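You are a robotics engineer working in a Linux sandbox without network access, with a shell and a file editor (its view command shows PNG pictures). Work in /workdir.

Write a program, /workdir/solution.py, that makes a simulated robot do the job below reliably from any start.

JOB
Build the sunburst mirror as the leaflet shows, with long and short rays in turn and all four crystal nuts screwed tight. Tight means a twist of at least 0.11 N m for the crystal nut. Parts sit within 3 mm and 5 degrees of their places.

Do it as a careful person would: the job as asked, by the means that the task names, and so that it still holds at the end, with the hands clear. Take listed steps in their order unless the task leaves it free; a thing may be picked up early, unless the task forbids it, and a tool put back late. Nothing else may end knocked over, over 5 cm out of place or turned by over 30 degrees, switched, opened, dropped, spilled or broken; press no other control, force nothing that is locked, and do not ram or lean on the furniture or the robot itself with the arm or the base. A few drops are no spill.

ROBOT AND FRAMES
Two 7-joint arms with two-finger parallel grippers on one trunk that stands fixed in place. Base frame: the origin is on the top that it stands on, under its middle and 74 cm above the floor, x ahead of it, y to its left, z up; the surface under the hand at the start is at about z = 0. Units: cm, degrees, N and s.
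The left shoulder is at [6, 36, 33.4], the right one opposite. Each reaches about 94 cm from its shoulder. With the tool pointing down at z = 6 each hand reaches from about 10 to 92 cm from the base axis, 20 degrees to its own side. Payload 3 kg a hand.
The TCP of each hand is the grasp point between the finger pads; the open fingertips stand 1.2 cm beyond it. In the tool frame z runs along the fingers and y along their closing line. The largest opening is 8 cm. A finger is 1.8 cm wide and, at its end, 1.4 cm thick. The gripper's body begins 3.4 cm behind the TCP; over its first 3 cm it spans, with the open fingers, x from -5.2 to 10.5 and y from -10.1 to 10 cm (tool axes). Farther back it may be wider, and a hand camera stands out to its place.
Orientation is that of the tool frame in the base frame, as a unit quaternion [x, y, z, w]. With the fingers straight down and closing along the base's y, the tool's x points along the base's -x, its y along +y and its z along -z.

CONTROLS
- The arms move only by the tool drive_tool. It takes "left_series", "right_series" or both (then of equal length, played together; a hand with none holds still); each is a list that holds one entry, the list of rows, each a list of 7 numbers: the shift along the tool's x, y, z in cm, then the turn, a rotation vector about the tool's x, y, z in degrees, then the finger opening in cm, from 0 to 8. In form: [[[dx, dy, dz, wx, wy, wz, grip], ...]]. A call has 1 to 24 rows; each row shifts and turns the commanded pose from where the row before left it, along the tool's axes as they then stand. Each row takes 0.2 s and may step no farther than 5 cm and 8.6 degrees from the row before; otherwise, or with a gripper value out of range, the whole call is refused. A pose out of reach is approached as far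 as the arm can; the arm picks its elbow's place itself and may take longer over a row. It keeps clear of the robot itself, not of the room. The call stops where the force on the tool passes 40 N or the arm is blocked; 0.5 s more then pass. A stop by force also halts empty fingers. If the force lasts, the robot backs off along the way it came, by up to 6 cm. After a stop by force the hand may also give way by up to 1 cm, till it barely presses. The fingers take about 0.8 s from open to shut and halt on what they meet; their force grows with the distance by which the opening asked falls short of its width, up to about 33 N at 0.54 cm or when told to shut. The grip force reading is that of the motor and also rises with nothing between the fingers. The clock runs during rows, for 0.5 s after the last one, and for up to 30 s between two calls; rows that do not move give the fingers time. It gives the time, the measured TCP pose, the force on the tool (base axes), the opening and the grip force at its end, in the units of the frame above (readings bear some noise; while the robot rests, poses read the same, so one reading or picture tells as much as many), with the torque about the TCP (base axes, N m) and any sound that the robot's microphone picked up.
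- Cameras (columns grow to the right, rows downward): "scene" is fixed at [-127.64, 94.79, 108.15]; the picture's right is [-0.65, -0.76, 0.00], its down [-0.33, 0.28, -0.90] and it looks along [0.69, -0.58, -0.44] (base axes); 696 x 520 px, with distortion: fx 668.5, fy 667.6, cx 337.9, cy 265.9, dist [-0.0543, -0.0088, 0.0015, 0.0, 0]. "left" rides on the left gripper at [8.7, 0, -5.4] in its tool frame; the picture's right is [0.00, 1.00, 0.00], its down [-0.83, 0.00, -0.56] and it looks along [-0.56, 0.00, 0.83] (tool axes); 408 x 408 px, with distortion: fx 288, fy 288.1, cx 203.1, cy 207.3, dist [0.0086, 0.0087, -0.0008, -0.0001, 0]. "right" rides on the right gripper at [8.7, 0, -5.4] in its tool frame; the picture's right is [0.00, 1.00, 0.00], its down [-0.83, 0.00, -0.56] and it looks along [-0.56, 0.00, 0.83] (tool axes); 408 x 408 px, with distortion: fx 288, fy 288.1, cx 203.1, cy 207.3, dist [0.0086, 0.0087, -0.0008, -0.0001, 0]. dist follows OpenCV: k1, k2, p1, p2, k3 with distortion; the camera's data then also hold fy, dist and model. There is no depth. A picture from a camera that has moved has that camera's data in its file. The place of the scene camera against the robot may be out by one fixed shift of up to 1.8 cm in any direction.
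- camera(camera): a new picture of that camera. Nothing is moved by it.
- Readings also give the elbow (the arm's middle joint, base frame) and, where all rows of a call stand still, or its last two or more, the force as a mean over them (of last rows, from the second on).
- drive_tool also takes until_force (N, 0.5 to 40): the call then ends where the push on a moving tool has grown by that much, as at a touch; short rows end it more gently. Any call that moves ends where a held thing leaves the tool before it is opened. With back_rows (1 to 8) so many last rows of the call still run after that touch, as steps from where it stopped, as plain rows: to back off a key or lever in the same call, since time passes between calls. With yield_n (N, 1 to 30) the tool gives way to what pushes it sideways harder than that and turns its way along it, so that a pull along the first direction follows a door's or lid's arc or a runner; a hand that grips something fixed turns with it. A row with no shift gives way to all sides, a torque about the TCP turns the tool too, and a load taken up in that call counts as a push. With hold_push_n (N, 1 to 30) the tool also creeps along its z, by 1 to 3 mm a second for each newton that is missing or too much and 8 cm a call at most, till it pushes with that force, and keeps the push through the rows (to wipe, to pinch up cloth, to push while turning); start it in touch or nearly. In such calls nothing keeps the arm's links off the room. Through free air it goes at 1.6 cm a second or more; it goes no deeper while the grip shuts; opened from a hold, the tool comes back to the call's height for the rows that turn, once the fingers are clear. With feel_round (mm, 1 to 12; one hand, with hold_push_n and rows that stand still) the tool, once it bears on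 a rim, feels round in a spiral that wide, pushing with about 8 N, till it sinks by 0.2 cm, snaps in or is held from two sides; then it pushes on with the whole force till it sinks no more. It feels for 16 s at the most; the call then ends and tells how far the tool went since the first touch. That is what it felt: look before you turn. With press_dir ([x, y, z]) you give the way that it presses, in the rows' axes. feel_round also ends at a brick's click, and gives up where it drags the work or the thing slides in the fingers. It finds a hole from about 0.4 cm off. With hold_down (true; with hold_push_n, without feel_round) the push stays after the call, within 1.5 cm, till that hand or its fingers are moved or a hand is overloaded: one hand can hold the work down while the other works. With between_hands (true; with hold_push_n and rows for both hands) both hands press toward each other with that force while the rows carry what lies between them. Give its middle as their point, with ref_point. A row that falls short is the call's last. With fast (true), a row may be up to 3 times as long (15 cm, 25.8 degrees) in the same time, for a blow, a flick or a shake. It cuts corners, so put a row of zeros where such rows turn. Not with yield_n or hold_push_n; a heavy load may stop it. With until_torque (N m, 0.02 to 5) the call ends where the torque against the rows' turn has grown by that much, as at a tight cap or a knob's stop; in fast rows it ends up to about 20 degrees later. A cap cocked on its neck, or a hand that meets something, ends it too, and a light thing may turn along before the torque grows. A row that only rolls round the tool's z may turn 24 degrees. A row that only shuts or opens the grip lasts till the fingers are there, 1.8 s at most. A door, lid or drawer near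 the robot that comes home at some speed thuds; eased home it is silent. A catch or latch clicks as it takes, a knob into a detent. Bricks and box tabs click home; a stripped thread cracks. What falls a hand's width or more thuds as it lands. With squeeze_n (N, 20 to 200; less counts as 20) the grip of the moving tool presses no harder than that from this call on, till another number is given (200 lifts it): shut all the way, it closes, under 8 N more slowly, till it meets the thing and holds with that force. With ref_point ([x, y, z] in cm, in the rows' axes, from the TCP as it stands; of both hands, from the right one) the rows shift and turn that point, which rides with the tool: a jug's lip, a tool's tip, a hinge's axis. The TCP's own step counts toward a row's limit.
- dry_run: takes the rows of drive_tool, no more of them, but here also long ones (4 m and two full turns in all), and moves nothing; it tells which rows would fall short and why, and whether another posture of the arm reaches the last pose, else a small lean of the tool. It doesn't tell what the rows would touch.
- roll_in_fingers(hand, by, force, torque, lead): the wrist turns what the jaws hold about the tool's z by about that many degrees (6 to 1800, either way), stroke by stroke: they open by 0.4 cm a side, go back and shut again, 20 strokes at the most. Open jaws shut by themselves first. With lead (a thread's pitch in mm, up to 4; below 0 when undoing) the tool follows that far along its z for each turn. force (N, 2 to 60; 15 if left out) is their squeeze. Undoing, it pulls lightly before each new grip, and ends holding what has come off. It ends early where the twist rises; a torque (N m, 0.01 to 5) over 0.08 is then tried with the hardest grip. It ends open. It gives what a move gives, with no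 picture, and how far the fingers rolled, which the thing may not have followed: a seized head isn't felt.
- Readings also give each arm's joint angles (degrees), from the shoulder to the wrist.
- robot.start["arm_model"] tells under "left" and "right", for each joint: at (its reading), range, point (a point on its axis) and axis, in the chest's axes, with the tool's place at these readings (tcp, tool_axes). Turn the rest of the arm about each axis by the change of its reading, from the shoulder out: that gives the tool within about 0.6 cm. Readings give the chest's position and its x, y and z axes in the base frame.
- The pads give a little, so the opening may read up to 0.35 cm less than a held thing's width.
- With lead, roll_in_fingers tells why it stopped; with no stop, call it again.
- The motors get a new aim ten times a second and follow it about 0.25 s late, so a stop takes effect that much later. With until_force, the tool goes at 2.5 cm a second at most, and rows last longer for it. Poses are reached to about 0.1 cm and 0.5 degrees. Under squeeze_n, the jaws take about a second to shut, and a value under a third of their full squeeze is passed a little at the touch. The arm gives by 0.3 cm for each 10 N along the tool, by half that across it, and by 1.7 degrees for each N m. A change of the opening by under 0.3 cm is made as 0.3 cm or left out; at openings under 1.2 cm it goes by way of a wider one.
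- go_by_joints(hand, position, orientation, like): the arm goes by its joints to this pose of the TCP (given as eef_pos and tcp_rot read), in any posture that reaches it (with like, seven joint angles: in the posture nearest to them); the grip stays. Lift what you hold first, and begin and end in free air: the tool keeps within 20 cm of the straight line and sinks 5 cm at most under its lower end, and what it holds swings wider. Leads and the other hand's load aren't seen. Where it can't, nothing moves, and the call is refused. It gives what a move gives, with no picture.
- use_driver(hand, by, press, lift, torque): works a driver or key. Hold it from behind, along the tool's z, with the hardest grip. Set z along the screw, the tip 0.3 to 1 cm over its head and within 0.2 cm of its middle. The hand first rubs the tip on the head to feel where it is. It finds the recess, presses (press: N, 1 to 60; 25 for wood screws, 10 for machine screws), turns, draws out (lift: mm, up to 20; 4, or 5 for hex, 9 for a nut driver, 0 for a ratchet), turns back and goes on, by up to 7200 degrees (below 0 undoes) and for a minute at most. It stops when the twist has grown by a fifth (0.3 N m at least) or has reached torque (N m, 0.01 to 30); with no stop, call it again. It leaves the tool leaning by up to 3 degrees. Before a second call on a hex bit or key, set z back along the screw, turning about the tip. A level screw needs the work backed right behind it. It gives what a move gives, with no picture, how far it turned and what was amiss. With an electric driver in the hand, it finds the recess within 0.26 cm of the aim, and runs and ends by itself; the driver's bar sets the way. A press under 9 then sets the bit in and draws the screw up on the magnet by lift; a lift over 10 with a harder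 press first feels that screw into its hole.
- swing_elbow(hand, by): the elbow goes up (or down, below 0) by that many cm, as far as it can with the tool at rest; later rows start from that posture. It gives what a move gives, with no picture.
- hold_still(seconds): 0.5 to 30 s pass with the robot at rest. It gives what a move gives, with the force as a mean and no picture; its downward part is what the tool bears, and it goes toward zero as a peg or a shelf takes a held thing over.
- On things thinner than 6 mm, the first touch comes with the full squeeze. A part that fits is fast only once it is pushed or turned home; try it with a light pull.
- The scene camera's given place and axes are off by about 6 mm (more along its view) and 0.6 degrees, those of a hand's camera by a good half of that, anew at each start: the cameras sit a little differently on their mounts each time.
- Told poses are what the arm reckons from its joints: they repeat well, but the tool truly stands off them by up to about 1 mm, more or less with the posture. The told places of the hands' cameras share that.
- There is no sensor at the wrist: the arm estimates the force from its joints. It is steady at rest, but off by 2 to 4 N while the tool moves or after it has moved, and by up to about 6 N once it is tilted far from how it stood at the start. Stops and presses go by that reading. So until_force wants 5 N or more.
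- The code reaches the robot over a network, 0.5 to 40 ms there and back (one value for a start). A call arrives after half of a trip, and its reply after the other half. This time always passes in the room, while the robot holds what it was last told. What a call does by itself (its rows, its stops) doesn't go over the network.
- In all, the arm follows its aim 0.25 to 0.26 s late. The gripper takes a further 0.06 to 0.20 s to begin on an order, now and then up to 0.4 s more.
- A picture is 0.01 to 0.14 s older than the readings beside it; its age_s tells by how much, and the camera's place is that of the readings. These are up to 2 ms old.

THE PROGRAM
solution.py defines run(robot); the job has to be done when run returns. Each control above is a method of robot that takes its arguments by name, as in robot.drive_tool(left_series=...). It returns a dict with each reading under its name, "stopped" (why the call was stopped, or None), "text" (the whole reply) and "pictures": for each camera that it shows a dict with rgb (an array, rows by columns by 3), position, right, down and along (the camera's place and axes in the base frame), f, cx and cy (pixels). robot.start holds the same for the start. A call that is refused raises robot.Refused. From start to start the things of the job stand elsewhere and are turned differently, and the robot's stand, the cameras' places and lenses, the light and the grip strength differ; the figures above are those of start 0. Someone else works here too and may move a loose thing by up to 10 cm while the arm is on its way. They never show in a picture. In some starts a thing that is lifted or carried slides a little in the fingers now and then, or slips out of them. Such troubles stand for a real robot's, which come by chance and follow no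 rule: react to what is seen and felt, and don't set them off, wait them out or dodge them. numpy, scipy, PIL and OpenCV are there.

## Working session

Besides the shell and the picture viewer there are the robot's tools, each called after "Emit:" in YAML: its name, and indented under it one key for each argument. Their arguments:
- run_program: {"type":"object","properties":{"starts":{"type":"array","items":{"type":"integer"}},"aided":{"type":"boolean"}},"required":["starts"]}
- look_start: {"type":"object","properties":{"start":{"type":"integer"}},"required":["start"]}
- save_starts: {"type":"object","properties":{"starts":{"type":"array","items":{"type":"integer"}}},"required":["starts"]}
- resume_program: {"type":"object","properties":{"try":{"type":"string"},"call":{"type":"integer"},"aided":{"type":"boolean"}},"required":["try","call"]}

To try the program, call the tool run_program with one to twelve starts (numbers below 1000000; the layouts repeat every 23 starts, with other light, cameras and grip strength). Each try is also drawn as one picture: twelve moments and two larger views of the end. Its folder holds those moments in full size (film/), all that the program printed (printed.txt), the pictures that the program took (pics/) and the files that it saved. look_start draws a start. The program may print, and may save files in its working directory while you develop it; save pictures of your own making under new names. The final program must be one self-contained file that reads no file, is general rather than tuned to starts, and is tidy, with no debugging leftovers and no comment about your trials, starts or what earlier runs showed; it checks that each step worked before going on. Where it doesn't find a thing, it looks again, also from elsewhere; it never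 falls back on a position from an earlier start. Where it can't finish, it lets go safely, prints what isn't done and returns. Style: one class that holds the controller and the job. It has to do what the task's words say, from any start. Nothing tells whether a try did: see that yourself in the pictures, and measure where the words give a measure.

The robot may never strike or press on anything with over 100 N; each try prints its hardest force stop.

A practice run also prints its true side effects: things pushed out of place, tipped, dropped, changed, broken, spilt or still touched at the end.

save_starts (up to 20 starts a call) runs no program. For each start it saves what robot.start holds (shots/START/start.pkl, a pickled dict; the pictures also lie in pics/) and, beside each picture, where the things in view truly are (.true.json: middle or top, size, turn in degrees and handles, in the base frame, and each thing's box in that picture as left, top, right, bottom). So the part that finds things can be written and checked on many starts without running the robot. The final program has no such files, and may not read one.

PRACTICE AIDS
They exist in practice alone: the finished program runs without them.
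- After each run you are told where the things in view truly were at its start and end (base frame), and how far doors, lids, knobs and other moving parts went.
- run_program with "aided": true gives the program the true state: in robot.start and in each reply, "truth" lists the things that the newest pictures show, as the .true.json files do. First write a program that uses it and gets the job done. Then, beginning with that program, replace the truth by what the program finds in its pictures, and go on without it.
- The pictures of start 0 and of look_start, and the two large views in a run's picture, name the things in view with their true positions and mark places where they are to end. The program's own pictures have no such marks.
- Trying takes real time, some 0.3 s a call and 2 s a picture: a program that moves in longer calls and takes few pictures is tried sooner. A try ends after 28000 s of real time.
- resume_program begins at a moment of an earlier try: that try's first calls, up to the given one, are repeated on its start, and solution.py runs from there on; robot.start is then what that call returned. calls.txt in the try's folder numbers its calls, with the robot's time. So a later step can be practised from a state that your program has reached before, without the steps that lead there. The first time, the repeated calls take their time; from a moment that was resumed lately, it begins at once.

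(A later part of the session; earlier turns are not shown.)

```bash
                self.disc.pose = pose(*(self.hand[:3, 3] - grasp[:3, 3])) @ self.disc.pose
            self.set_fingers(APPROACH_OPENING["disc"])
        self.move(self.hand @ pose(z=HOVER))

    def place_disc(self):
        """See to it that the disc stands within reach, with room for its rays."""
        room = room_around(self.ground > 0)
        for _ in range(60):
            if self.suits(self.disc.pose, room, 1.3):
                self.spot = levelled(self.disc.pose)
            elif self.spot is None or not self.suits(self.spot, room):
                self.spot = self.choose_spot(room)
            blockers = self.in_the_way()
            if blockers:
                if self.pick(self.handiest(blockers)):
                    self.park()
            elif distance(self.spot, self.disc.pose) > 0.01:
                self.slide_disc()
                self.find_disc()
            else:
                return
        raise RuntimeError("no room could be made for the mirror")

    def handiest(self, parts):
        def effort(part):
            choice = self.choose_grasp(part, self.obstacles([part]))
            return (choice[0] if choice else 200) + 0.2 * distance(part.pose, self.hand)
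        return min(parts, key=effort)

    # -------------------------------------------------------------- building

    def choose_seat(self):
        """The free seat for the held part that is easiest to reach, or None."""
        part, heights = self.held, self.obstacles(self.assembly())
        wrist, options = polar(self.arm, self.hand)[3], []
        for seat in seats(part.kind):
            goal = self.disc.pose @ seat @ np.linalg.inv(part.grip)
            if any(other.kind == part.kind and distance(other.seat, seat) < 1 for other in self.fitted):
                continue
            if part.kind == "mirror" and min(distance(goal, self.disc.pose @ stud_at(a)) for a in STUD_ANGLES) < 3.6:
                continue
            if self.is_free([goal, raised(goal, 4)], heights, APPROACH_OPENING[part.kind]):
                options.append((abs(polar(self.arm, goal)[3] - wrist / 2), seat))
        return min(options, key=lambda option: option[0])[1] if options else None

    def above(self, seat, height):
        """The hand's pose that holds its part so high above a seat."""
        return raised(self.disc.pose @ seat, height) @ np.linalg.inv(self.held.grip)

    def line_up(self, seat, height):
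        """Steer the held part by sight until it stands right above its seat. False if that fails."""
        for _ in range(4):
            view = self.look()
            if not (self.measure_held(view) and self.track_disc(view)):
                return False
            miss = offset(raised(self.disc.pose @ seat, height), self.hand @ self.held.grip)
            if np.linalg.norm(miss[:2]) < 0.25 and abs(miss[2]) < 0.4 and np.linalg.norm(miss[3:]) < 2.5:
                return True
            self.move(self.above(seat, height), 2.0)
        return False

    def put_in(self):
        """Put the held part on its seat and check that it sits there."""
        part, seat = self.held, self.choose_seat()
        if seat is None:
            return self.park()
        clear = STUD_TOP + 0.5 - seat[2, 3]
        close = {"mirror": clear, "bezel": clear - 0.2, "nut": clear + 0.8}.get(part.kind, 1.4)
        arrived = self.travel(self.above(seat, max(clear, close)))
        if not self.still_held():
            return
        if not (arrived and self.line_up(seat, max(clear, close))):
            self.park()
            return self.find_disc()
        for _ in range(3):
            self.move(self.above(seat, close), 2.0)
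            if not self.line_up(seat, close):
                break
            self.move(self.above(seat, close), 2.0)
            self.lower(self.above(seat, -0.05), 6.0)
            if offset(self.disc.pose @ seat, self.hand @ part.grip)[2] < 0.15:
                part.seat = seat
                self.fitted.append(part)
                self.release()
                return self.check_seated(part)
        self.move(self.above(seat, clear), 2.0)
        self.park()

    def check_seated(self, part):
        view = self.look()
        self.track_disc(view)
        fit = fit_edges([view], part.kind, self.disc.pose @ part.seat, (0.3, 0.3, 0.3, 3, 3, 3), (10, 6, 4, 2.5, 2))
        return fit

    def add(self, kind):
        """Bring one more part of a kind to its place."""
        wanted = len(self.fitted) + 1
        for _ in range(14):
            self.place_disc()
            if not any(part.kind == kind for part in self.loose):
                self.survey()
            stock = [part for part in self.loose if part.kind == kind]
            if not stock:
                raise RuntimeError(f"a {kind} was not found")
            if self.pick(self.handiest(stock)):
                self.put_in()
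            if len(self.fitted) == wanted:
                return
        raise RuntimeError(f"a {kind} would not go in")

    def build(self):
        self.choose_arm()
        self.survey()
        self.place_disc()
        self.calibrate_close()
        for kind, count in KIT.items():
            for _ in range(count):
                self.add(kind)


def run(robot):
    SunburstBuilder(robot).build()
E
cat > dev/wrap.py <<'E'


# ================= development wrapper =================
import pickle, time, traceback, os
np.set_printoptions(precision=2, suppress=True, linewidth=200)
LOG = open('dev.log', 'w'); VIEWS = []; JOB = [None]; DEPTH = [0]
def say(*a):
    j = JOB[0]
    print('%6.1f' % j.reading['time'], '  ' * DEPTH[0] + ' '.join(str(x) for x in a), file=LOG, flush=True)
def P(T): return '(%.2f,%.2f,%.2f y%.1f t%.1f)' % (*T[:3, 3], yaw_of(T), tilt_of(T))
def S(x):
    if isinstance(x, np.ndarray) and x.shape == (4, 4): return P(x)
    if isinstance(x, SimpleNamespace): return '%s%s' % (x.kind, P(x.pose)) if hasattr(x, 'kind') else 'v%s' % getattr(x, 'number', '?')
    if isinstance(x, np.ndarray) and x.size > 20: return 'arr'
    if isinstance(x, (list, tuple)): return '[' + ' '.join(map(S, x[:8])) + ']'
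    return str(x)
def trace(name):
    f = getattr(SunburstBuilder, name)
    def g(self, *a, **k):
        say(name, *map(S, a)); DEPTH[0] += 1; t = time.process_time()
        try: r = f(self, *a, **k)
        finally: DEPTH[0] -= 1
        t = time.process_time() - t
        if r is not None and r is not True or t > 6: say('<' + name, S(r), 'cpu%.0f' % t)
        return r
    setattr(SunburstBuilder, name, g)
for n in TRACED:
    if hasattr(SunburstBuilder, n): trace(n)
_call = SunburstBuilder.call
def call(self, control, **k):
    _call(self, control, **k); r = self.reading; s = self.side; JOB[0].calls += 1
    note = r['stopped'] or ''
    if control not in ('drive_tool', 'go_by_joints', 'hold_still', 'swing_elbow') or 'out of reach' in r['text'] or k.get('feel_round'):
        note += ' | ' + ' '.join(l for l in r['text'].split('\n') if not l.startswith(('left_', 'right_', 'chest', 'head', 'time', 'right joints', 'left joints')))
    say('.%d %s' % (JOB[0].calls, control[:5]), len(k[s + '_series'][0]) if control == 'drive_tool' else '', P(self.hand), 'w%.2f' % self.width, 'F', r[s + '_force'], 'T', r[s + '_wrist_torque'][2], 'q', np.round(r[s + '_joint angles']).astype(int)[[2, 3, 6]], note)
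SunburstBuilder.call = call
_look = SunburstBuilder.look
def look(self):
    v = _look(self); v.number = len(VIEWS); JOB[0].calls += 1
    VIEWS.append(dict(pic=PIC[0]['pictures'][self.side], hand=v.hand, opening=v.opening, mount=self.mount, tone=self.tone, fits=[], truth=PIC[0].get('truth'), time=self.reading['time'],
                      held=self.held and SimpleNamespace(**vars(self.held)), disc=self.disc and self.disc.pose, fitted=[SimpleNamespace(**vars(p)) for p in self.fitted], loose=[SimpleNamespace(**vars(p)) for p in self.loose]))
    say('look v%d' % v.number, 'cam', offset(v.hand, v.told)[:3], 'age', PIC[0]['pictures'][self.side].get('age_s'))
    return v
SunburstBuilder.look = look
_fit = fit_edges
def fit_edges(views, kind, start, *a, **k):
    f = _fit(views, kind, start, *a, **k); who = sys._getframe(1).f_code.co_name
    if who not in ('fit_rough', 'calibrate') or sys._getframe(2).f_code.co_name in ('<genexpr>', 'calibrate_close'):
        say('fit', kind, 'q%.2f n%d' % (f.quality, f.count), 'd', offset(start, f.pose), P(f.pose), '' if f.mount is None else offset(np.eye(4), f.mount))
        for v in views: VIEWS[v.number]['fits'].append((kind, f.pose, f.quality, who))
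    return f
import sys
PIC = [None]
def checkpoint(job, name):
    state = {k: v for k, v in vars(job).items() if k not in ('robot', 'reading')}
    pickle.dump(state, open('state_%s_%d.pkl' % (name, job.calls), 'wb')); say('CHECKPOINT', name, job.calls)
def run(robot):
    class Proxy:
        def __getattr__(s, n): return getattr(robot, n)
        def camera(s, **k): PIC[0] = robot.camera(**k); return PIC[0]
    job = SunburstBuilder.__new__(SunburstBuilder)
    if RESUME:
        vars(job).update(pickle.loads(RESUME)); job.robot = Proxy(); job.reading = robot.start
    else:
        job.__init__(Proxy()); job.calls = 0
    JOB[0] = job
    try: main(job)
    except Exception:
        say(traceback.format_exc()); print(traceback.format_exc()[-400:])
    finally:
        print('t', job.reading['time'], 'fitted', len(job.fitted), 'cpu %.0f' % time.process_time())
        pickle.dump(VIEWS, open('views.pkl', 'wb'))
        if job.ground is not None: checkpoint(job, 'end')
E
cat > build.py <<'E'
import sys,glob,base64,zlib
s=''.join(open(f).read() for f in sorted(glob.glob('src/[a-z]_*.py')))
if len(sys.argv)>1:
    s+='\n\nimport base64,zlib\nRESUME=%s\n'%('zlib.decompress(base64.b64decode(%r))'%base64.b64encode(zlib.compress(open(sys.argv[2],'rb').read())) if len(sys.argv)>2 else None)
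    s+="TRACED='survey search find_disc calibrate_close hover_over pick park draw_out slide_disc choose_spot put_in line_up add travel check_seated screw_on turn_over inspect measure_held'.split()\n"
    s+=open('dev/wrap.py').read()+open('dev/%s.py'%sys.argv[1]).read()
open('solution.py','w').write(s);compile(s,'solution.py','exec')
E
cat > dev/m1.py <<'E'
def main(j):
    j.choose_arm();j.survey();checkpoint(j,'survey');say(*map(S,j.loose[:8]));j.place_disc();j.calibrate_close();checkpoint(j,'placed')
    j.add('long ray');j.add('long ray')
E
export OMP_NUM_THREADS=1 OPENBLAS_NUM_THREADS=1; python dev/t4.py $(seq 0 22) | cut -c1-70;  python build.py m1
```

```text
0 [ 49.79 -49.24] 9.2 err[-0.09 -0.73  0.17] gaps s3.8/19 near l23/-28
1 [ 46.49 -34.5 ] -4.6 gaps s2.7/24 s7.0/24 near l23/-22 s23/-51 t3.5 
2 [ 45.77 -42.75] 5.7 err[ 0.03  0.56 -0.29] gaps s5.9/13 near l20/-28
3 [ 49.52 -40.71] -9.7 gaps l8.9/23 s4.2/23 near l26/48 l18/18 s22/33 
4 [ 47.15 -42.45] -7.9 gaps l8.9/15 s3.7/15 near l22/-12 l21/-53 s26/4
5 [ 48.23 -47.25] 6.4 err[ 0.13  0.21 -0.65] gaps s5.4/3 near l20/5 l2
6 [ 45.85 -35.01] -4.8 err[ 0.11 -0.48 -0.77] gaps l8.7/19 s4.3/18 nea
7 [ 51.96 -33.  ] 0.6 gaps  near l19/-12 l24/-17 s26/-33 n24/88 t3.6 0
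8 [ 49.08 -24.25] 0.4 err[ 0.12 -0.58 -0.59] gaps s5.3/16 s6.3/23 near
9 [ 49.28 -31.  ] 11.5 gaps s4.5/19 near l20/21 l26/11 s25/-32 t3.6 0.
10 [ 48.93 -44.49] -9.4 gaps s3.1/22 near l23/26 l23/36 s17/-4 t3.7 0.
11 [ 46.22 -33.25] 5.6 gaps l8.4/11 s3.9/12 near l16/50 l27/15 l26/63 
12 [ 48.84 -42.99] -1.9 err[ 0.02 -0.93  0.08] gaps s8.2/21 near l25/2
13 [ 48.71 -42.  ] -5.7 err[ 0.08 -0.63 -0.67] gaps s5.9/9 near l19/12
14 [ 48.63 -42.23] -7.4 err[-0.01 -0.72 -0.38] gaps s3.3/20 near l24/4
15 [ 48.63 -27.22] -11.2 gaps s3.5/18 near l15/22 l24/1 s26/-17 t3.6 0
16 [46.08 21.74] 2.2 gaps  near l12/62 l24/59 s19/71 t3.7 0.2
17 [48.83 22.77] -4.4 gaps s7.1/15 near l22/74 l12/94 s26/68 s17/66 t3
18 [ 49.64 -29.76] 6.6 gaps s5.5/20 near l25/-57 l26/1 s26/-38 s20/17 
19 [ 49.28 -34.5 ] 8.5 err[0.17 0.22 0.45] gaps  near l19/-19 l19/-39 
20 [51.34 23.76] -1.8 gaps s7.1/20 s8.9/17 near l15/5 l22/74 s24/38 t3
21 [45.96 33.25] -1.2 gaps s5.4/15 near l16/56 l22/80 s26/84 s12/123 t
22 [ 50.18 -35.24] -5.8 err[0.01 0.66 0.22] gaps s6.2/21 near l19/-4 l
```

```bash
cd /workdir && ls && wc -l src/*.py dev/*.py && cat build.py && cat src/a_geometry.py src/b_kit.py
```

```text
build.py
dev
lay.py
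mont.py
pics
runs
shots
solution.py
src
start0
v
   88 src/a_geometry.py
  128 src/b_kit.py
  331 src/c_vision.py
   91 src/d_map.py
   94 src/e_arm.py
  656 src/f_job.py
   16 dev/c1.py
   34 dev/e1.py
   26 dev/e2.py
   39 dev/e3.py
   31 dev/e4.py
   58 dev/geo.py
   29 dev/geo2.py
   19 dev/geo3.py
    3 dev/m1.py
   31 dev/off.py
   12 dev/show.py
   21 dev/stat.py
   16 dev/t1.py
   20 dev/t2.py
    7 dev/t3.py
   31 dev/t4.py
   30 dev/vis0.py
   73 dev/wrap.py
   62 dev/xlib.py
 1946 total
import sys,glob,base64,zlib
s=''.join(open(f).read() for f in sorted(glob.glob('src/[a-z]_*.py')))
if len(sys.argv)>1:
    s+='\n\nimport base64,zlib\nRESUME=%s\n'%('zlib.decompress(base64.b64decode(%r))'%base64.b64encode(zlib.compress(open(sys.argv[2],'rb').read())) if len(sys.argv)>2 else None)
    s+="TRACED='survey search find_disc calibrate_close hover_over pick park draw_out slide_disc choose_spot put_in line_up add travel check_seated screw_on turn_over inspect measure_held'.split()\n"
    s+=open('dev/wrap.py').read()+open('dev/%s.py'%sys.argv[1]).read()
open('solution.py','w').write(s);compile(s,'solution.py','exec')
"""Build the sunburst mirror with one arm and its hand camera.

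The arm nearest to the backing disc does the work. It calibrates its camera on
the disc, surveys the table, slides the disc to a spot where the whole sunburst
is within reach, and then follows the leaflet: long rays, short rays, mirror,
bezel, nuts. Every part is looked at before it is taken, in the hand, and after
it has been put in.

Lengths are in cm and angles in degrees. Poses are 4 x 4 matrices. The "hand
frame" has its origin at the TCP, z up the fingers, y along their closing line
and x pointing away from the camera.
"""
import itertools
from types import SimpleNamespace

import cv2
import numpy as np
from scipy import ndimage
from scipy.spatial.transform import Rotation

# ------------------------------------------------------------------ geometry

HAND_TO_TOOL = np.diag([-1.0, 1.0, -1.0, 1.0])


def pose(x=0.0, y=0.0, z=0.0, yaw=0.0, pitch=0.0, roll=0.0):
    matrix = np.eye(4)
    matrix[:3, :3] = Rotation.from_euler("ZYX", [yaw, pitch, roll], degrees=True).as_matrix()
    matrix[:3, 3] = x, y, z
    return matrix


def nudge(step):
    """Pose from a shift and a rotation vector."""
    matrix = np.eye(4)
    matrix[:3, :3] = cv2.Rodrigues(np.radians(np.asarray(step[3:6], float)))[0]
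    matrix[:3, 3] = step[:3]
    return matrix


def offset(start, end):
    """Shift and rotation vector that lead from one pose to another, in the first one's axes."""
    matrix = np.linalg.solve(start, end)
    return np.r_[matrix[:3, 3], Rotation.from_matrix(matrix[:3, :3]).as_rotvec(degrees=True)]


def raised(matrix, height):
    return pose(z=height) @ matrix


def levelled(matrix, z=0.0):
    return pose(*matrix[:2, 3], z, yaw_of(matrix))


def carry(matrix, points):
    return np.asarray(points) @ matrix[:3, :3].T + matrix[:3, 3]


def yaw_of(matrix):
    return np.degrees(np.arctan2(matrix[1, 0], matrix[0, 0]))


def tilt_of(matrix):
    return np.degrees(np.arccos(np.clip(matrix[2, 2], -1, 1)))


def distance(one, other):
    """Horizontal distance between two poses."""
    return np.linalg.norm(one[:2, 3] - other[:2, 3])


def wrap(angle, period=360.0):
    return (angle + period / 2) % period - period / 2


def ring(radius, z, count=24, x=0.0, y=0.0, phase=0.0):
    angles = np.radians(phase + np.arange(count) * 360 / count)
    return np.stack([x + radius * np.cos(angles), y + radius * np.sin(angles), np.full(count, z)], 1)


def box(xs, ys, zs):
    return np.array(list(itertools.product(xs, ys, zs)), float)


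def prism(profile, count=24, x=0.0, y=0.0, phase=0.0):
    """Corners of a turned body, given as (radius, z) pairs."""
    return np.vstack([ring(radius, z, count, x, y, phase) for radius, z in profile])


# ----------------------------------------------------- the parts of the kit

PLATE_RADIUS, PLATE_TOP = 10.2, 0.5
HUB_RADIUS, HUB_TOP = 4.05, 1.78
SLOT_HALF_WIDTH, WEDGE_RADIUS, WEDGE_TOP = 0.776, 6.58, 1.2
PIN_CIRCLE = 5.25
STUD_CIRCLE, STUD_RADIUS, STUD_TOP = 5.8, 0.25, 3.4
STUD_ANGLES = (15, 105, 195, 285)
RAY_START, RAY_END, RAY_HALF_WIDTH, RAY_TOP, RAY_HOLE = -1.06, 4.39, 0.675, 1.15, 0.34
GEM_AT = {"long ray": 9.9, "short ray": 6.9}
GEM_COLOUR = {"long ray": "pink", "short ray": "blue"}
FLANGE_RADIUS, FLANGE_TOP, RIM_INNER, RIM_OUTER, RIM_TOP = 5.35, 0.25, 4.0, 4.35, 1.6
BEZEL_INNER, BEZEL_FLOOR, BEZEL_HOLE, WALL_INNER, WALL_OUTER, WALL_TOP = 4.5, 0.3, 0.36, 6.8, 7.1, 1.6
NUT_CONE = ((0.875, 0.0), (0.65, 1.2))
NUT_CRYSTAL = ((0.65, 1.2), (1.125, 1.7), (1.125, 2.5), (0.62, 3.1))
KIT = {"long ray": 6, "short ray": 6, "mirror": 1, "bezel": 1, "nut": 4}
LEAFLET_WIDTH, LEAFLET_SLOPE = 42.0, 1.9


def stud_at(angle):
    return pose(yaw=angle) @ pose(x=STUD_CIRCLE)


def solids(kind):
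    """Convex bodies, as corner lists, that together hold a part."""
    if kind in GEM_AT:
        gem = GEM_AT[kind]
        return [box((RAY_START, RAY_END), (-RAY_HALF_WIDTH, RAY_HALF_WIDTH), (0, RAY_TOP)),
                np.vstack([box([RAY_END], (-0.6, 0.6), (0, 0.6)), box([gem], (-0.3, 0.3), (0, 0.4))]),
                prism(((0.78, 0.4), (0.78, 0.8), (0.4, 1.1)), 8, x=gem)]
    if kind == "mirror":
        return [prism(((FLANGE_RADIUS, 0), (FLANGE_RADIUS, FLANGE_TOP), (RIM_OUTER, RIM_TOP)))]
    if kind == "bezel":
        return [prism(((WALL_OUTER + 0.1, 0), (WALL_OUTER + 0.1, WALL_TOP)), 36)]
    if kind == "nut":
        return [prism(NUT_CONE, 16), prism(NUT_CRYSTAL, 8)]
    return [prism(((PLATE_RADIUS, 0), (PLATE_RADIUS, PLATE_TOP)), 36),
            prism(((WEDGE_RADIUS + 0.1, 0), (WEDGE_RADIUS + 0.1, HUB_TOP)))] + [
        carry(stud_at(angle), prism(((STUD_RADIUS, 0), (STUD_RADIUS, STUD_TOP)), 8)) for angle in STUD_ANGLES]


# An edge is an array of rows (point, tangent). The functions below give the
# edges of a part that show well from the point "eye", all in the part's frame.

def line_edge(start, end, count):
    start, end = np.array(start, float), np.array(end, float)
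    points = start + (np.arange(count)[:, None] + 0.5) / count * (end - start)
    return np.hstack([points, np.tile(end - start, (count, 1))])


def round_edge(radius, z, count, x=0.0, y=0.0):
    """A circle that runs anticlockwise; a negative radius makes it run clockwise."""
    points = ring(abs(radius), z, count, x, y)
    return np.hstack([points, np.cross([0, 0, np.sign(radius)], points - [x, y, z])])


def brink(edge, eye):
    """That share of a level edge whose side face, to its right, is turned away from the eye."""
    return edge[(np.cross(edge[:, 3:], [0, 0, 1]) * (eye - edge[:, :3])).sum(1) < 0]


def front(edge, eye):
    return edge[(np.cross(edge[:, 3:], [0, 0, 1]) * (eye - edge[:, :3])).sum(1) > 0]


def outline(corners, eye, spacing=0.25):
    """Silhouette of a convex body."""
    axes = np.linalg.svd((corners.mean(0) - eye)[None])[2]
    seen = (corners - eye) @ axes.T
    hull = corners[cv2.convexHull(np.float32(seen[:, 1:] / seen[:, :1]), returnPoints=False)[:, 0]]
    return np.vstack([line_edge(start, end, max(1, round(np.linalg.norm(end - start) / spacing)))
                      for start, end in zip(hull, np.roll(hull, -1, 0))])


def disc_edges(eye):
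    edges = [brink(round_edge(PLATE_RADIUS, PLATE_TOP, 120), eye), round_edge(HUB_RADIUS, HUB_TOP, 96)]
    wedge = np.vstack([line_edge([4.4, SLOT_HALF_WIDTH, WEDGE_TOP], [6.4, SLOT_HALF_WIDTH, WEDGE_TOP], 5),
                       line_edge([6.4, -SLOT_HALF_WIDTH, WEDGE_TOP], [4.4, -SLOT_HALF_WIDTH, WEDGE_TOP], 5)])
    back = line_edge([WEDGE_RADIUS, -0.75, WEDGE_TOP], [WEDGE_RADIUS, 0.75, WEDGE_TOP], 4)
    for slot in range(12):
        for edge, angle in ((wedge, 30 * slot), (back, 30 * slot + 15)):
            turn = pose(yaw=angle)
            edges.append(brink(np.hstack([carry(turn, edge[:, :3]), carry(turn, edge[:, 3:])]), eye))
    return np.vstack(edges)


def ray_edges(kind, eye):
    half, top = RAY_HALF_WIDTH, RAY_TOP
    return np.vstack([line_edge([RAY_START, -half, top], [RAY_END, -half, top], 18),
                      line_edge([RAY_END, half, top], [RAY_START, half, top], 18),
                      line_edge([RAY_START, half - 0.1, top], [RAY_START, 0.1 - half, top], 6),
                      round_edge(-RAY_HOLE, top, 16),
                      round_edge(0.75, 0.7, 16, x=GEM_AT[kind])[3:14] * [-1, 1, 1, -1, 1, 1]
                      + [2 * GEM_AT[kind], 0, 0, 0, 0, 0]])


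def mirror_edges(eye):
    flange = brink(round_edge(FLANGE_RADIUS, FLANGE_TOP, 72), eye)
    hidden = np.linalg.norm((flange[:, :3] + (eye - flange[:, :3]) * (RIM_TOP - FLANGE_TOP)
                             / (eye[2] - FLANGE_TOP))[:, :2], axis=1) < RIM_OUTER + 0.15
    return np.vstack([flange[~hidden], front(round_edge(FLANGE_RADIUS, 0.0, 72), eye),
                      brink(round_edge(RIM_OUTER, RIM_TOP, 72), eye),
                      brink(round_edge(-RIM_INNER, RIM_TOP, 72), eye)])


def bezel_edges(eye):
    floor = np.vstack([brink(round_edge(-BEZEL_INNER, BEZEL_FLOOR, 90), eye),
                       front(round_edge(-BEZEL_INNER, 0.0, 90), eye)]
                      + [round_edge(-BEZEL_HOLE, BEZEL_FLOOR, 14, *stud_at(angle)[:2, 3]) for angle in STUD_ANGLES])
    rise = (WALL_TOP - floor[:, 2:3]) / (eye[2] - floor[:, 2:3])
    hidden = np.linalg.norm((floor[:, :3] + (eye - floor[:, :3]) * rise)[:, :2], axis=1) > WALL_INNER - 0.05
    return np.vstack([floor[~hidden], brink(round_edge(WALL_OUTER, WALL_TOP, 120), eye),
                      brink(round_edge(-WALL_INNER, WALL_TOP, 120), eye)])


def nut_edges(eye):
    cone, crystal = (outline(corners, eye, 0.2) for corners in solids("nut"))
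    rise = (1.7 - cone[:, 2:3]) / (eye[2] - cone[:, 2:3])
    hidden = np.linalg.norm((cone[:, :3] + (eye - cone[:, :3]) * rise)[:, :2], axis=1) < 1.2
    return np.vstack([cone[~hidden], crystal[crystal[:, 2] > 1.6]])


def edges_of(kind, eye):
    if kind in GEM_AT:
        return ray_edges(kind, eye)
    return {"disc": disc_edges, "mirror": mirror_edges, "bezel": bezel_edges, "nut": nut_edges}[kind](eye)
```

```bash
cd /workdir && cat src/c_vision.py
```

```text
# -------------------------------------------------------------------- vision

def make_view(picture, hand, opening):
    """A picture with its camera's data, its colour features and a mask of what the fingers leave clear."""
    left, _, right = np.linalg.svd(np.array([picture["right"], picture["down"], picture["along"]], float).T)
    told = pose(*picture["position"])
    told[:3, :3] = left @ right
    rgb = np.asarray(picture["rgb"], np.float32)
    red, green, blue = np.log(cv2.GaussianBlur(rgb, (0, 0), 1.0) + 4).transpose(2, 0, 1)
    sharp = cv2.GaussianBlur(rgb, (0, 0), 0.7)
    grey = sharp.mean(2, keepdims=True)
    view = SimpleNamespace(told=told, camera=told, hand=hand, opening=opening, size=rgb.shape[:2],
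                           focal=np.array([picture["f"], picture.get("fy", picture["f"])]),
                           centre=np.array([picture["cx"], picture["cy"]]),
                           distortion=picture.get("dist", (0, 0, 0, 0, 0)),
                           image=grey + 2 * (sharp - grey),
                           tones=np.dstack([blue - red, green - (red + blue) / 2, green]))
    set_mount(view, np.eye(4))
    return view


def set_mount(view, error):
    view.camera = view.told @ error
    view.clear = ~covered(view, [carry(view.hand, corners) for corners in finger_solids(view.opening)], 4)


def finger_solids(opening):
    half = opening / 2
    tip = box((-1.0, 1.0), (half - 0.1, half + 1.45), (-1.25, 1.0))
    shank = np.vstack([box((-1.0, 1.0), (half + 0.6, half + 1.7), [0.6]),
                       box((-1.3, 1.3), (half + 0.6, half + 3.3), [3.6])])
    return [corners * [1, side, 1] for corners in (tip, shank) for side in (1, -1)]


def project(view, points):
    seen = (np.asarray(points) - view.camera[:3, 3]) @ view.camera[:3, :3]
    depth = np.maximum(seen[..., 2], 1e-3)
    x, y = np.clip(seen[..., 0] / depth, -3, 3), np.clip(seen[..., 1] / depth, -3, 3)
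    k1, k2, p1, p2, k3 = view.distortion
    square = np.minimum(x * x + y * y, 1.5)
    gain = 1 + square * (k1 + square * (k2 + square * k3))
    return np.stack([x * gain + 2 * p1 * x * y + p2 * (square + 2 * x * x),
                     y * gain + p1 * (square + 2 * y * y) + 2 * p2 * x * y], -1) * view.focal + view.centre


def sample(image, pixels, outside=0.0):
    """Interpolated values of an image at an array of pixel positions."""
    flat = np.float32(pixels).reshape(-1, 2)
    padded = np.vstack([flat, np.zeros((1000 - len(flat) % 1000, 2), np.float32)]).reshape(-1, 1000, 2)
    values = cv2.remap(np.float32(image), padded, None, cv2.INTER_LINEAR, borderValue=(outside,) * 4)
    return values.reshape(-1, *image.shape[2:])[:len(flat)].reshape(np.shape(pixels)[:-1] + image.shape[2:])


def covered(view, bodies, margin=0):
    """Mask of the pixels on which convex bodies lie."""
    mask = np.zeros(view.size, np.uint8)
    for corners in bodies:
        cv2.fillConvexPoly(mask, cv2.convexHull(np.int32(project(view, corners).round())), 1)
    return cv2.dilate(mask, cv2.getStructuringElement(cv2.MORPH_ELLIPSE, (2 * margin + 1,) * 2)) > 0


def placed_solids(parts):
    return [carry(part.pose, corners) for part in parts for corners in solids(part.kind)]


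def table_tone(views):
    """The commonest colour in pictures that look down on the table."""
    tones = np.vstack([view.tones[::3, ::3][view.clear[::3, ::3]] for view in views])
    tones = tones[tones[:, 0] > np.percentile(tones[:, 0], 95) - 0.1]
    return np.median(tones, 0)


def ramp(values, zero, one):
    return np.clip((values - zero) / (one - zero), 0, 1)


def classify(view, tone):
    """Give a view maps, from 0 to 1, of the colours that matter, as they differ from the table's."""
    blueness, greenness, light = (view.tones - np.float32(tone)).transpose(2, 0, 1)
    blue = ramp(blueness, 0.1, 0.22)
    solid = np.maximum.reduce([ramp(blueness, -0.075, -0.135), blue, ramp(abs(greenness), 0.05, 0.1)])
    if (solid < 0.2).mean() > 0.05:
        light = light - np.median(light[solid < 0.2])
    pink = ramp(greenness, -0.17, -0.27)
    warm = ramp(blueness, -0.3, -0.45) * (1 - pink)
    grey = solid * (1 - warm) * (1 - pink) * (1 - blue)
    view.maps = dict(table=1 - solid, solid=solid, blue=blue, pink=pink, warm=warm, grey=grey,
                     dark=grey * ramp(light, -0.1, -0.35))


def colour_at(view, colour, points, hidden=None):
    """Values of a colour map at points in space; NaN where they can't be seen."""
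    visible = view.clear if hidden is None else view.clear & ~hidden
    return sample(np.where(visible, view.maps[colour], np.nan), project(view, points), np.nan)


def share(values, axis=-1):
    """Mean of the values that were seen; 0 where fewer than half were."""
    seen = np.isfinite(values)
    return np.where(seen.mean(axis) >= 0.5, np.nansum(values, axis) / np.maximum(seen.sum(axis), 1), 0)


def ground_grid(view, z, cell, reach=36.0):
    """Points of a level grid around the spot that the camera looks at."""
    eye, along = view.camera[:3, 3], view.camera[:3, 2]
    middle = eye + along * (z - eye[2]) / along[2]
    steps = np.arange(-1, 1, cell / min(reach, 1.1 * eye[2] + 4)) * min(reach, 1.1 * eye[2] + 4)
    return np.stack(np.broadcast_arrays(middle[0] + steps[:, None], middle[1] + steps[None], z), -1)


def ring_share(values, inner, outer, cell):
    """For each cell of a grid, the mean over a ring around it, where half of the ring was seen."""
    steps = np.arange(-int(outer / cell) - 1, int(outer / cell) + 2) * cell
    radius = np.hypot(steps[:, None], steps[None])
    kernel = np.float32((radius >= inner) & (radius <= outer))
    kernel /= kernel.sum()
    seen = cv2.filter2D(np.float32(np.isfinite(values)), -1, kernel, borderType=cv2.BORDER_CONSTANT)
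    total = cv2.filter2D(np.nan_to_num(values), -1, kernel, borderType=cv2.BORDER_CONSTANT)
    return np.where(seen > 0.5, total / np.maximum(seen, 0.5), 0)


def peaks(score, least, apart):
    """Indices of the local maxima of a grid, best first."""
    score, found = score.copy(), []
    while score.max() > least and len(found) < 30:
        row, column = np.unravel_index(score.argmax(), score.shape)
        found.append((row, column))
        score[max(0, row - apart):row + apart + 1, max(0, column - apart):column + apart + 1] = -np.inf
    return found


# Round parts are told by the colours of rings around their middle: (colour,
# inner radius, outer radius, least share). Each list begins with the height.
RING_PATTERNS = {
    "disc": (0.5, ("dark", 7.8, 9.8, 0.45), ("table", 10.8, 12.0, 0.35), ("solid", 0, 9.8, 0.75),
             ("warm", 2.5, 6.2, 0.25)),
    "mirror": (0.7, ("warm", 4.0, 5.1, 0.7), ("table", 5.9, 6.8, 0.55), ("solid", 0, 3.3, 0.55)),
    "bezel": (0.8, ("warm", 5.0, 6.9, 0.3), ("solid", 5.0, 6.9, 0.8), ("table", 0, 3.7, 0.7),
              ("table", 7.9, 8.8, 0.5)),
    "nut": (2.1, ("solid", 0, 0.85, 0.7), ("grey", 0, 0.85, 0.3), ("table", 1.45, 2.0, 0.55)),
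}


def find_round(view, kind, hidden=None):
    """Rough poses of round parts of one kind."""
    z, *pattern = RING_PATTERNS[kind]
    cell = 0.125 if kind == "nut" else 0.2
    grid = ground_grid(view, z, cell)
    score, good = 0, True
    for colour, inner, outer, least in pattern:
        part = ring_share(colour_at(view, colour, grid, hidden), inner, outer, cell)
        score, good = score + part, good & (part > least)
    return [pose(*grid[index][:2]) for index in peaks(score * good, 0.1, int(pattern[0][2] * 2 / cell))]


def find_rays(view, kind):
    """Rough poses of rays: a gem of the right colour, with a bar of the right length leading from it."""
    cell, gem = 0.125, GEM_AT[kind]
    grid = ground_grid(view, 0.7, cell)
    colour = colour_at(view, GEM_COLOUR[kind], grid)
    score = ring_share(colour, 0, 0.75, cell) - ring_share(colour, 1.2, 1.7, cell)
    along = np.linspace(RAY_START + 0.3, gem - 1.2, 24)
    bar = box(along, (-0.15, 0.15), [0.7]) - [gem, 0, 0]
    flanks = np.vstack([box(along, (-1.5, 1.5), [0.6]), box([RAY_START - 1.0], np.linspace(-0.5, 0.5, 12), [0.6])])
    yaws = np.arange(0, 360, 1.5)
    turns = Rotation.from_euler("z", yaws[:, None], degrees=True).as_matrix().transpose(0, 2, 1)
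    found = []
    for index in peaks(score, 0.35, 10):
        middle = grid[index] * [1, 1, 0]
        inside = colour_at(view, "warm" if kind == "long ray" else "grey", middle + bar @ turns)
        filled = share(colour_at(view, "solid", middle + bar @ turns))
        beside = share(colour_at(view, "solid", middle + (flanks - [gem, 0, 0]) @ turns))
        fit = ndimage.uniform_filter1d(filled + 0.5 * share(inside) - 0.5 * beside, 5, mode="wrap")
        best = fit.argmax()
        if filled[best] > 0.6 and share(inside)[best] > 0.35 and beside[best] < 0.45:
            found.append(pose(*middle[:2], 0, yaws[best]) @ pose(x=-gem))
    return found


def edge_profiles(view, edges, place, steps, hidden):
    """Strength of the picture's edges across a model's edges: (usable, pixels, normals, strengths)."""
    points = carry(place, edges[:, :3])
    pixels = project(view, points)
    tangents = project(view, points + 0.01 * edges[:, 3:] @ place[:3, :3].T) - pixels
    normals = tangents[:, ::-1] * [1, -1] / np.maximum(np.linalg.norm(tangents, axis=1, keepdims=True), 1e-9)
    visible = view.clear if hidden is None else view.clear & ~hidden
    usable = (sample(visible, pixels) > 0.99) & (abs(pixels - np.array(view.size)[::-1] / 2).max(1) < view.size[0] / 2 - 6)
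    line = pixels[:, None] + normals[:, None] * steps[:, None]
    change = sample(view.image, line + 0.7 * normals[:, None]) - sample(view.image, line - 0.7 * normals[:, None])
    return usable, pixels, normals, np.linalg.norm(change, axis=-1)


def eye_in(view, place):
    return np.linalg.solve(place, view.camera[:, 3])[:3]


def best_match(view, kind, places, hidden=None):
    """Of several poses of a part, the one whose edges show best."""
    scores = []
    for place in places:
        usable, _, _, strength = edge_profiles(view, edges_of(kind, eye_in(view, place)), place,
                                               np.array([-1.0, 0.0, 1.0]), hidden)
        scores.append(np.minimum(strength.max(1), 30)[usable].sum() / (usable.sum() + 5))
    return places[int(np.argmax(scores))]


def fit_edges(views, kind, start, spread, reaches=(6, 4, 2.5, 2), hiding=(), mount=None):
    """Fit a part's edges to pictures.

    spread says how far the pose may be off along and about the part's own axes. hiding lists bodies that
    may stand in front of it. If the camera's mount error is given, that is fitted as well. The result holds
    the pose, the mount error, the count of edge points in view and the share of them that were found.
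    """
    spread = np.r_[spread, [0.5] * 3 + [0.7] * 3] if mount is not None else np.array(spread, float)
    change = np.zeros(6) if mount is None else np.r_[np.zeros(6), offset(np.eye(4), mount)]
    hidden = [covered(view, hiding, 2) for view in views]

    def settle(values):
        if mount is not None:
            for view in views:
                view.camera = view.told @ nudge(values[6:])
        return start @ nudge(values)

    def misses(values):
        place = settle(values)
        return np.concatenate([((project(view, carry(place, points)) - targets) * normals).sum(1)
                               for view, (points, targets, normals) in zip(views, matches)])

    for reach in reaches:
        place, matches, count = settle(change), [], 0
        steps = np.arange(-reach - 0.5, reach + 0.75, 0.5)
        for view, mask in zip(views, hidden):
            edges = edges_of(kind, eye_in(view, place))
            usable, pixels, normals, strength = edge_profiles(view, edges, place, steps, mask)
            before, here, after = strength[:, :-2], strength[:, 1:-1], strength[:, 2:]
            merit = np.where((here >= before) & (here > after) & (here > 5),
                             np.sqrt(here) * (1 - 0.5 * (steps[1:-1] / (reach + 0.5)) ** 2), 0)
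            index = np.arange(len(edges)), merit.argmax(1)
            shift = steps[index[1] + 1] + 0.25 * (before - after)[index] / np.minimum(
                (before - 2 * here + after)[index], -1e-6)
            count += usable.sum()
            usable &= merit[index] > 0
            matches.append((edges[usable, :3], (pixels + normals * shift[:, None])[usable], normals[usable]))
        for _ in range(4):
            miss = misses(change)
            slopes = np.stack([(misses(change + step) - miss) * 1e3 for step in np.eye(len(change)) * 1e-3], 1)
            scale = max(0.5, reach / 4)
            weight = 1 / (1 + (miss / scale) ** 2) / (3 * scale) ** 2
            change -= np.linalg.solve(slopes.T @ (slopes * weight[:, None]) + np.diag(spread ** -2.0),
                                      slopes.T @ (miss * weight) + change * spread ** -2.0)
    found = (abs(misses(change)) < 1.2).sum()
    return SimpleNamespace(pose=settle(change), count=count, quality=found / max(count, 10),
                           mount=None if mount is None else nudge(change[6:]))


ON_TABLE = (1.0, 1.0, 0.01, 0.01, 0.01, 8.0)
TURN_PERIOD = {"disc": 30, "bezel": 90, "nut": 45}


def fit_rough(view, kind, place, hiding=()):
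    """Sharpen the rough pose of a part that lies on the table."""
    if kind in TURN_PERIOD:
        reach = 0.35 * view.focal[0] / np.linalg.norm(eye_in(view, place))
        place = fit_edges([view], kind, place, (1, 1, 0.01, 0.01, 0.01, 0.01), (reach + 1, 3), hiding).pose
        turns = [place @ pose(yaw=angle) for angle in np.arange(0, TURN_PERIOD[kind], 5 if kind == "nut" else 2)]
        place = best_match(view, kind, turns, covered(view, hiding, 2))
    return fit_edges([view], kind, place, ON_TABLE, (4, 3, 2), hiding)


def calibrate(views, place, mount):
    """Fit the camera's mount error and the disc's pose to pictures of the bare disc, taking in one at a time."""
    for count in range(1, len(views) + 1):
        fit = fit_edges(views[:count], "disc", levelled(place), ON_TABLE, (10, 7, 5, 3, 2, 2), mount=mount)
        place, mount = fit.pose, fit.mount
    return fit


def presence(view, part, others=()):
    """How well a part's shape stands out from the table: 1 at best; None where the view can't tell."""
    bodies = placed_solids([part])
    pixels = project(view, np.vstack(bodies))
    scale = view.focal[0] / np.linalg.norm(eye_in(view, part.pose))
    inside = covered(view, bodies)
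    around = covered(view, bodies, round(0.8 * scale) + 1) & ~covered(view, bodies, round(0.2 * scale) + 1)
    if part.kind == "bezel":
        hole = covered(view, [carry(part.pose, ring(BEZEL_INNER - 0.2, 0.3))])
        inside &= ~hole
        around |= hole & covered(view, [carry(part.pose, ring(WALL_INNER - 0.2, WALL_TOP))])
    visible = view.clear & ~covered(view, placed_solids(others), 2)
    framed = ((pixels > 2) & (pixels < np.array(view.size)[::-1] - 2)).all(1).mean()
    if framed < 0.75 or (inside & visible).sum() < 0.7 * inside.sum() or (around & visible).sum() < 20:
        return None
    return view.maps["solid"][inside & visible].mean() - view.maps["solid"][around & visible].mean()


def find_parts(views, kind, others=()):
    """Parts of one kind that lie on the table and agree with all the views, best first."""
    sightings = []
    hiding = placed_solids(others)
    for view in views:
        rough = find_rays(view, kind) if kind in GEM_AT else find_round(view, kind, covered(view, hiding, 1))
        for place in rough:
            if (presence(view, SimpleNamespace(kind=kind, pose=place), others) or 0) > 0.4:
                fit = fit_rough(view, kind, place, hiding)
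                part = SimpleNamespace(kind=kind, pose=levelled(fit.pose), quality=fit.quality)
                part.score = presence(view, part, others) or 0
                sightings.append(part)
    found = []
    for part in sorted(sightings, key=lambda part: -part.quality - part.score):
        if part.quality > 0.5 and all(distance(part.pose, other.pose) > 1.4 for other in found):
            scores = [score for score in (presence(view, part, others) for view in views) if score is not None]
            part.score = np.mean(scores) if scores else 0
            if part.score > 0.45:
                found.append(part)
    return sorted(found, key=lambda part: -part.quality - part.score)


def orient_disc(views, place, fitted):
    """Of the twelve turns that fit the disc's slots, the one that also fits its studs and the rays in it."""
    scores = []
    for turn in range(0, 360, 30):
        turned = place @ pose(yaw=turn)
        feet = carry(turned, ring(STUD_CIRCLE, WEDGE_TOP + 0.2, 4, phase=STUD_ANGLES[0]))
        score = 3 * np.mean([np.median(sample(view.tones[..., 0], project(view, feet))) for view in views])
        for ray in (part for part in fitted if part.kind in GEM_AT):
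            gem = carry(turned @ ray.seat, ring(0.45, 0.8, 8, x=GEM_AT[ray.kind]))
            score += max(share(colour_at(view, GEM_COLOUR[ray.kind], gem)) for view in views)
        scores.append(score)
    return place @ pose(yaw=30 * np.argmax(scores))
```

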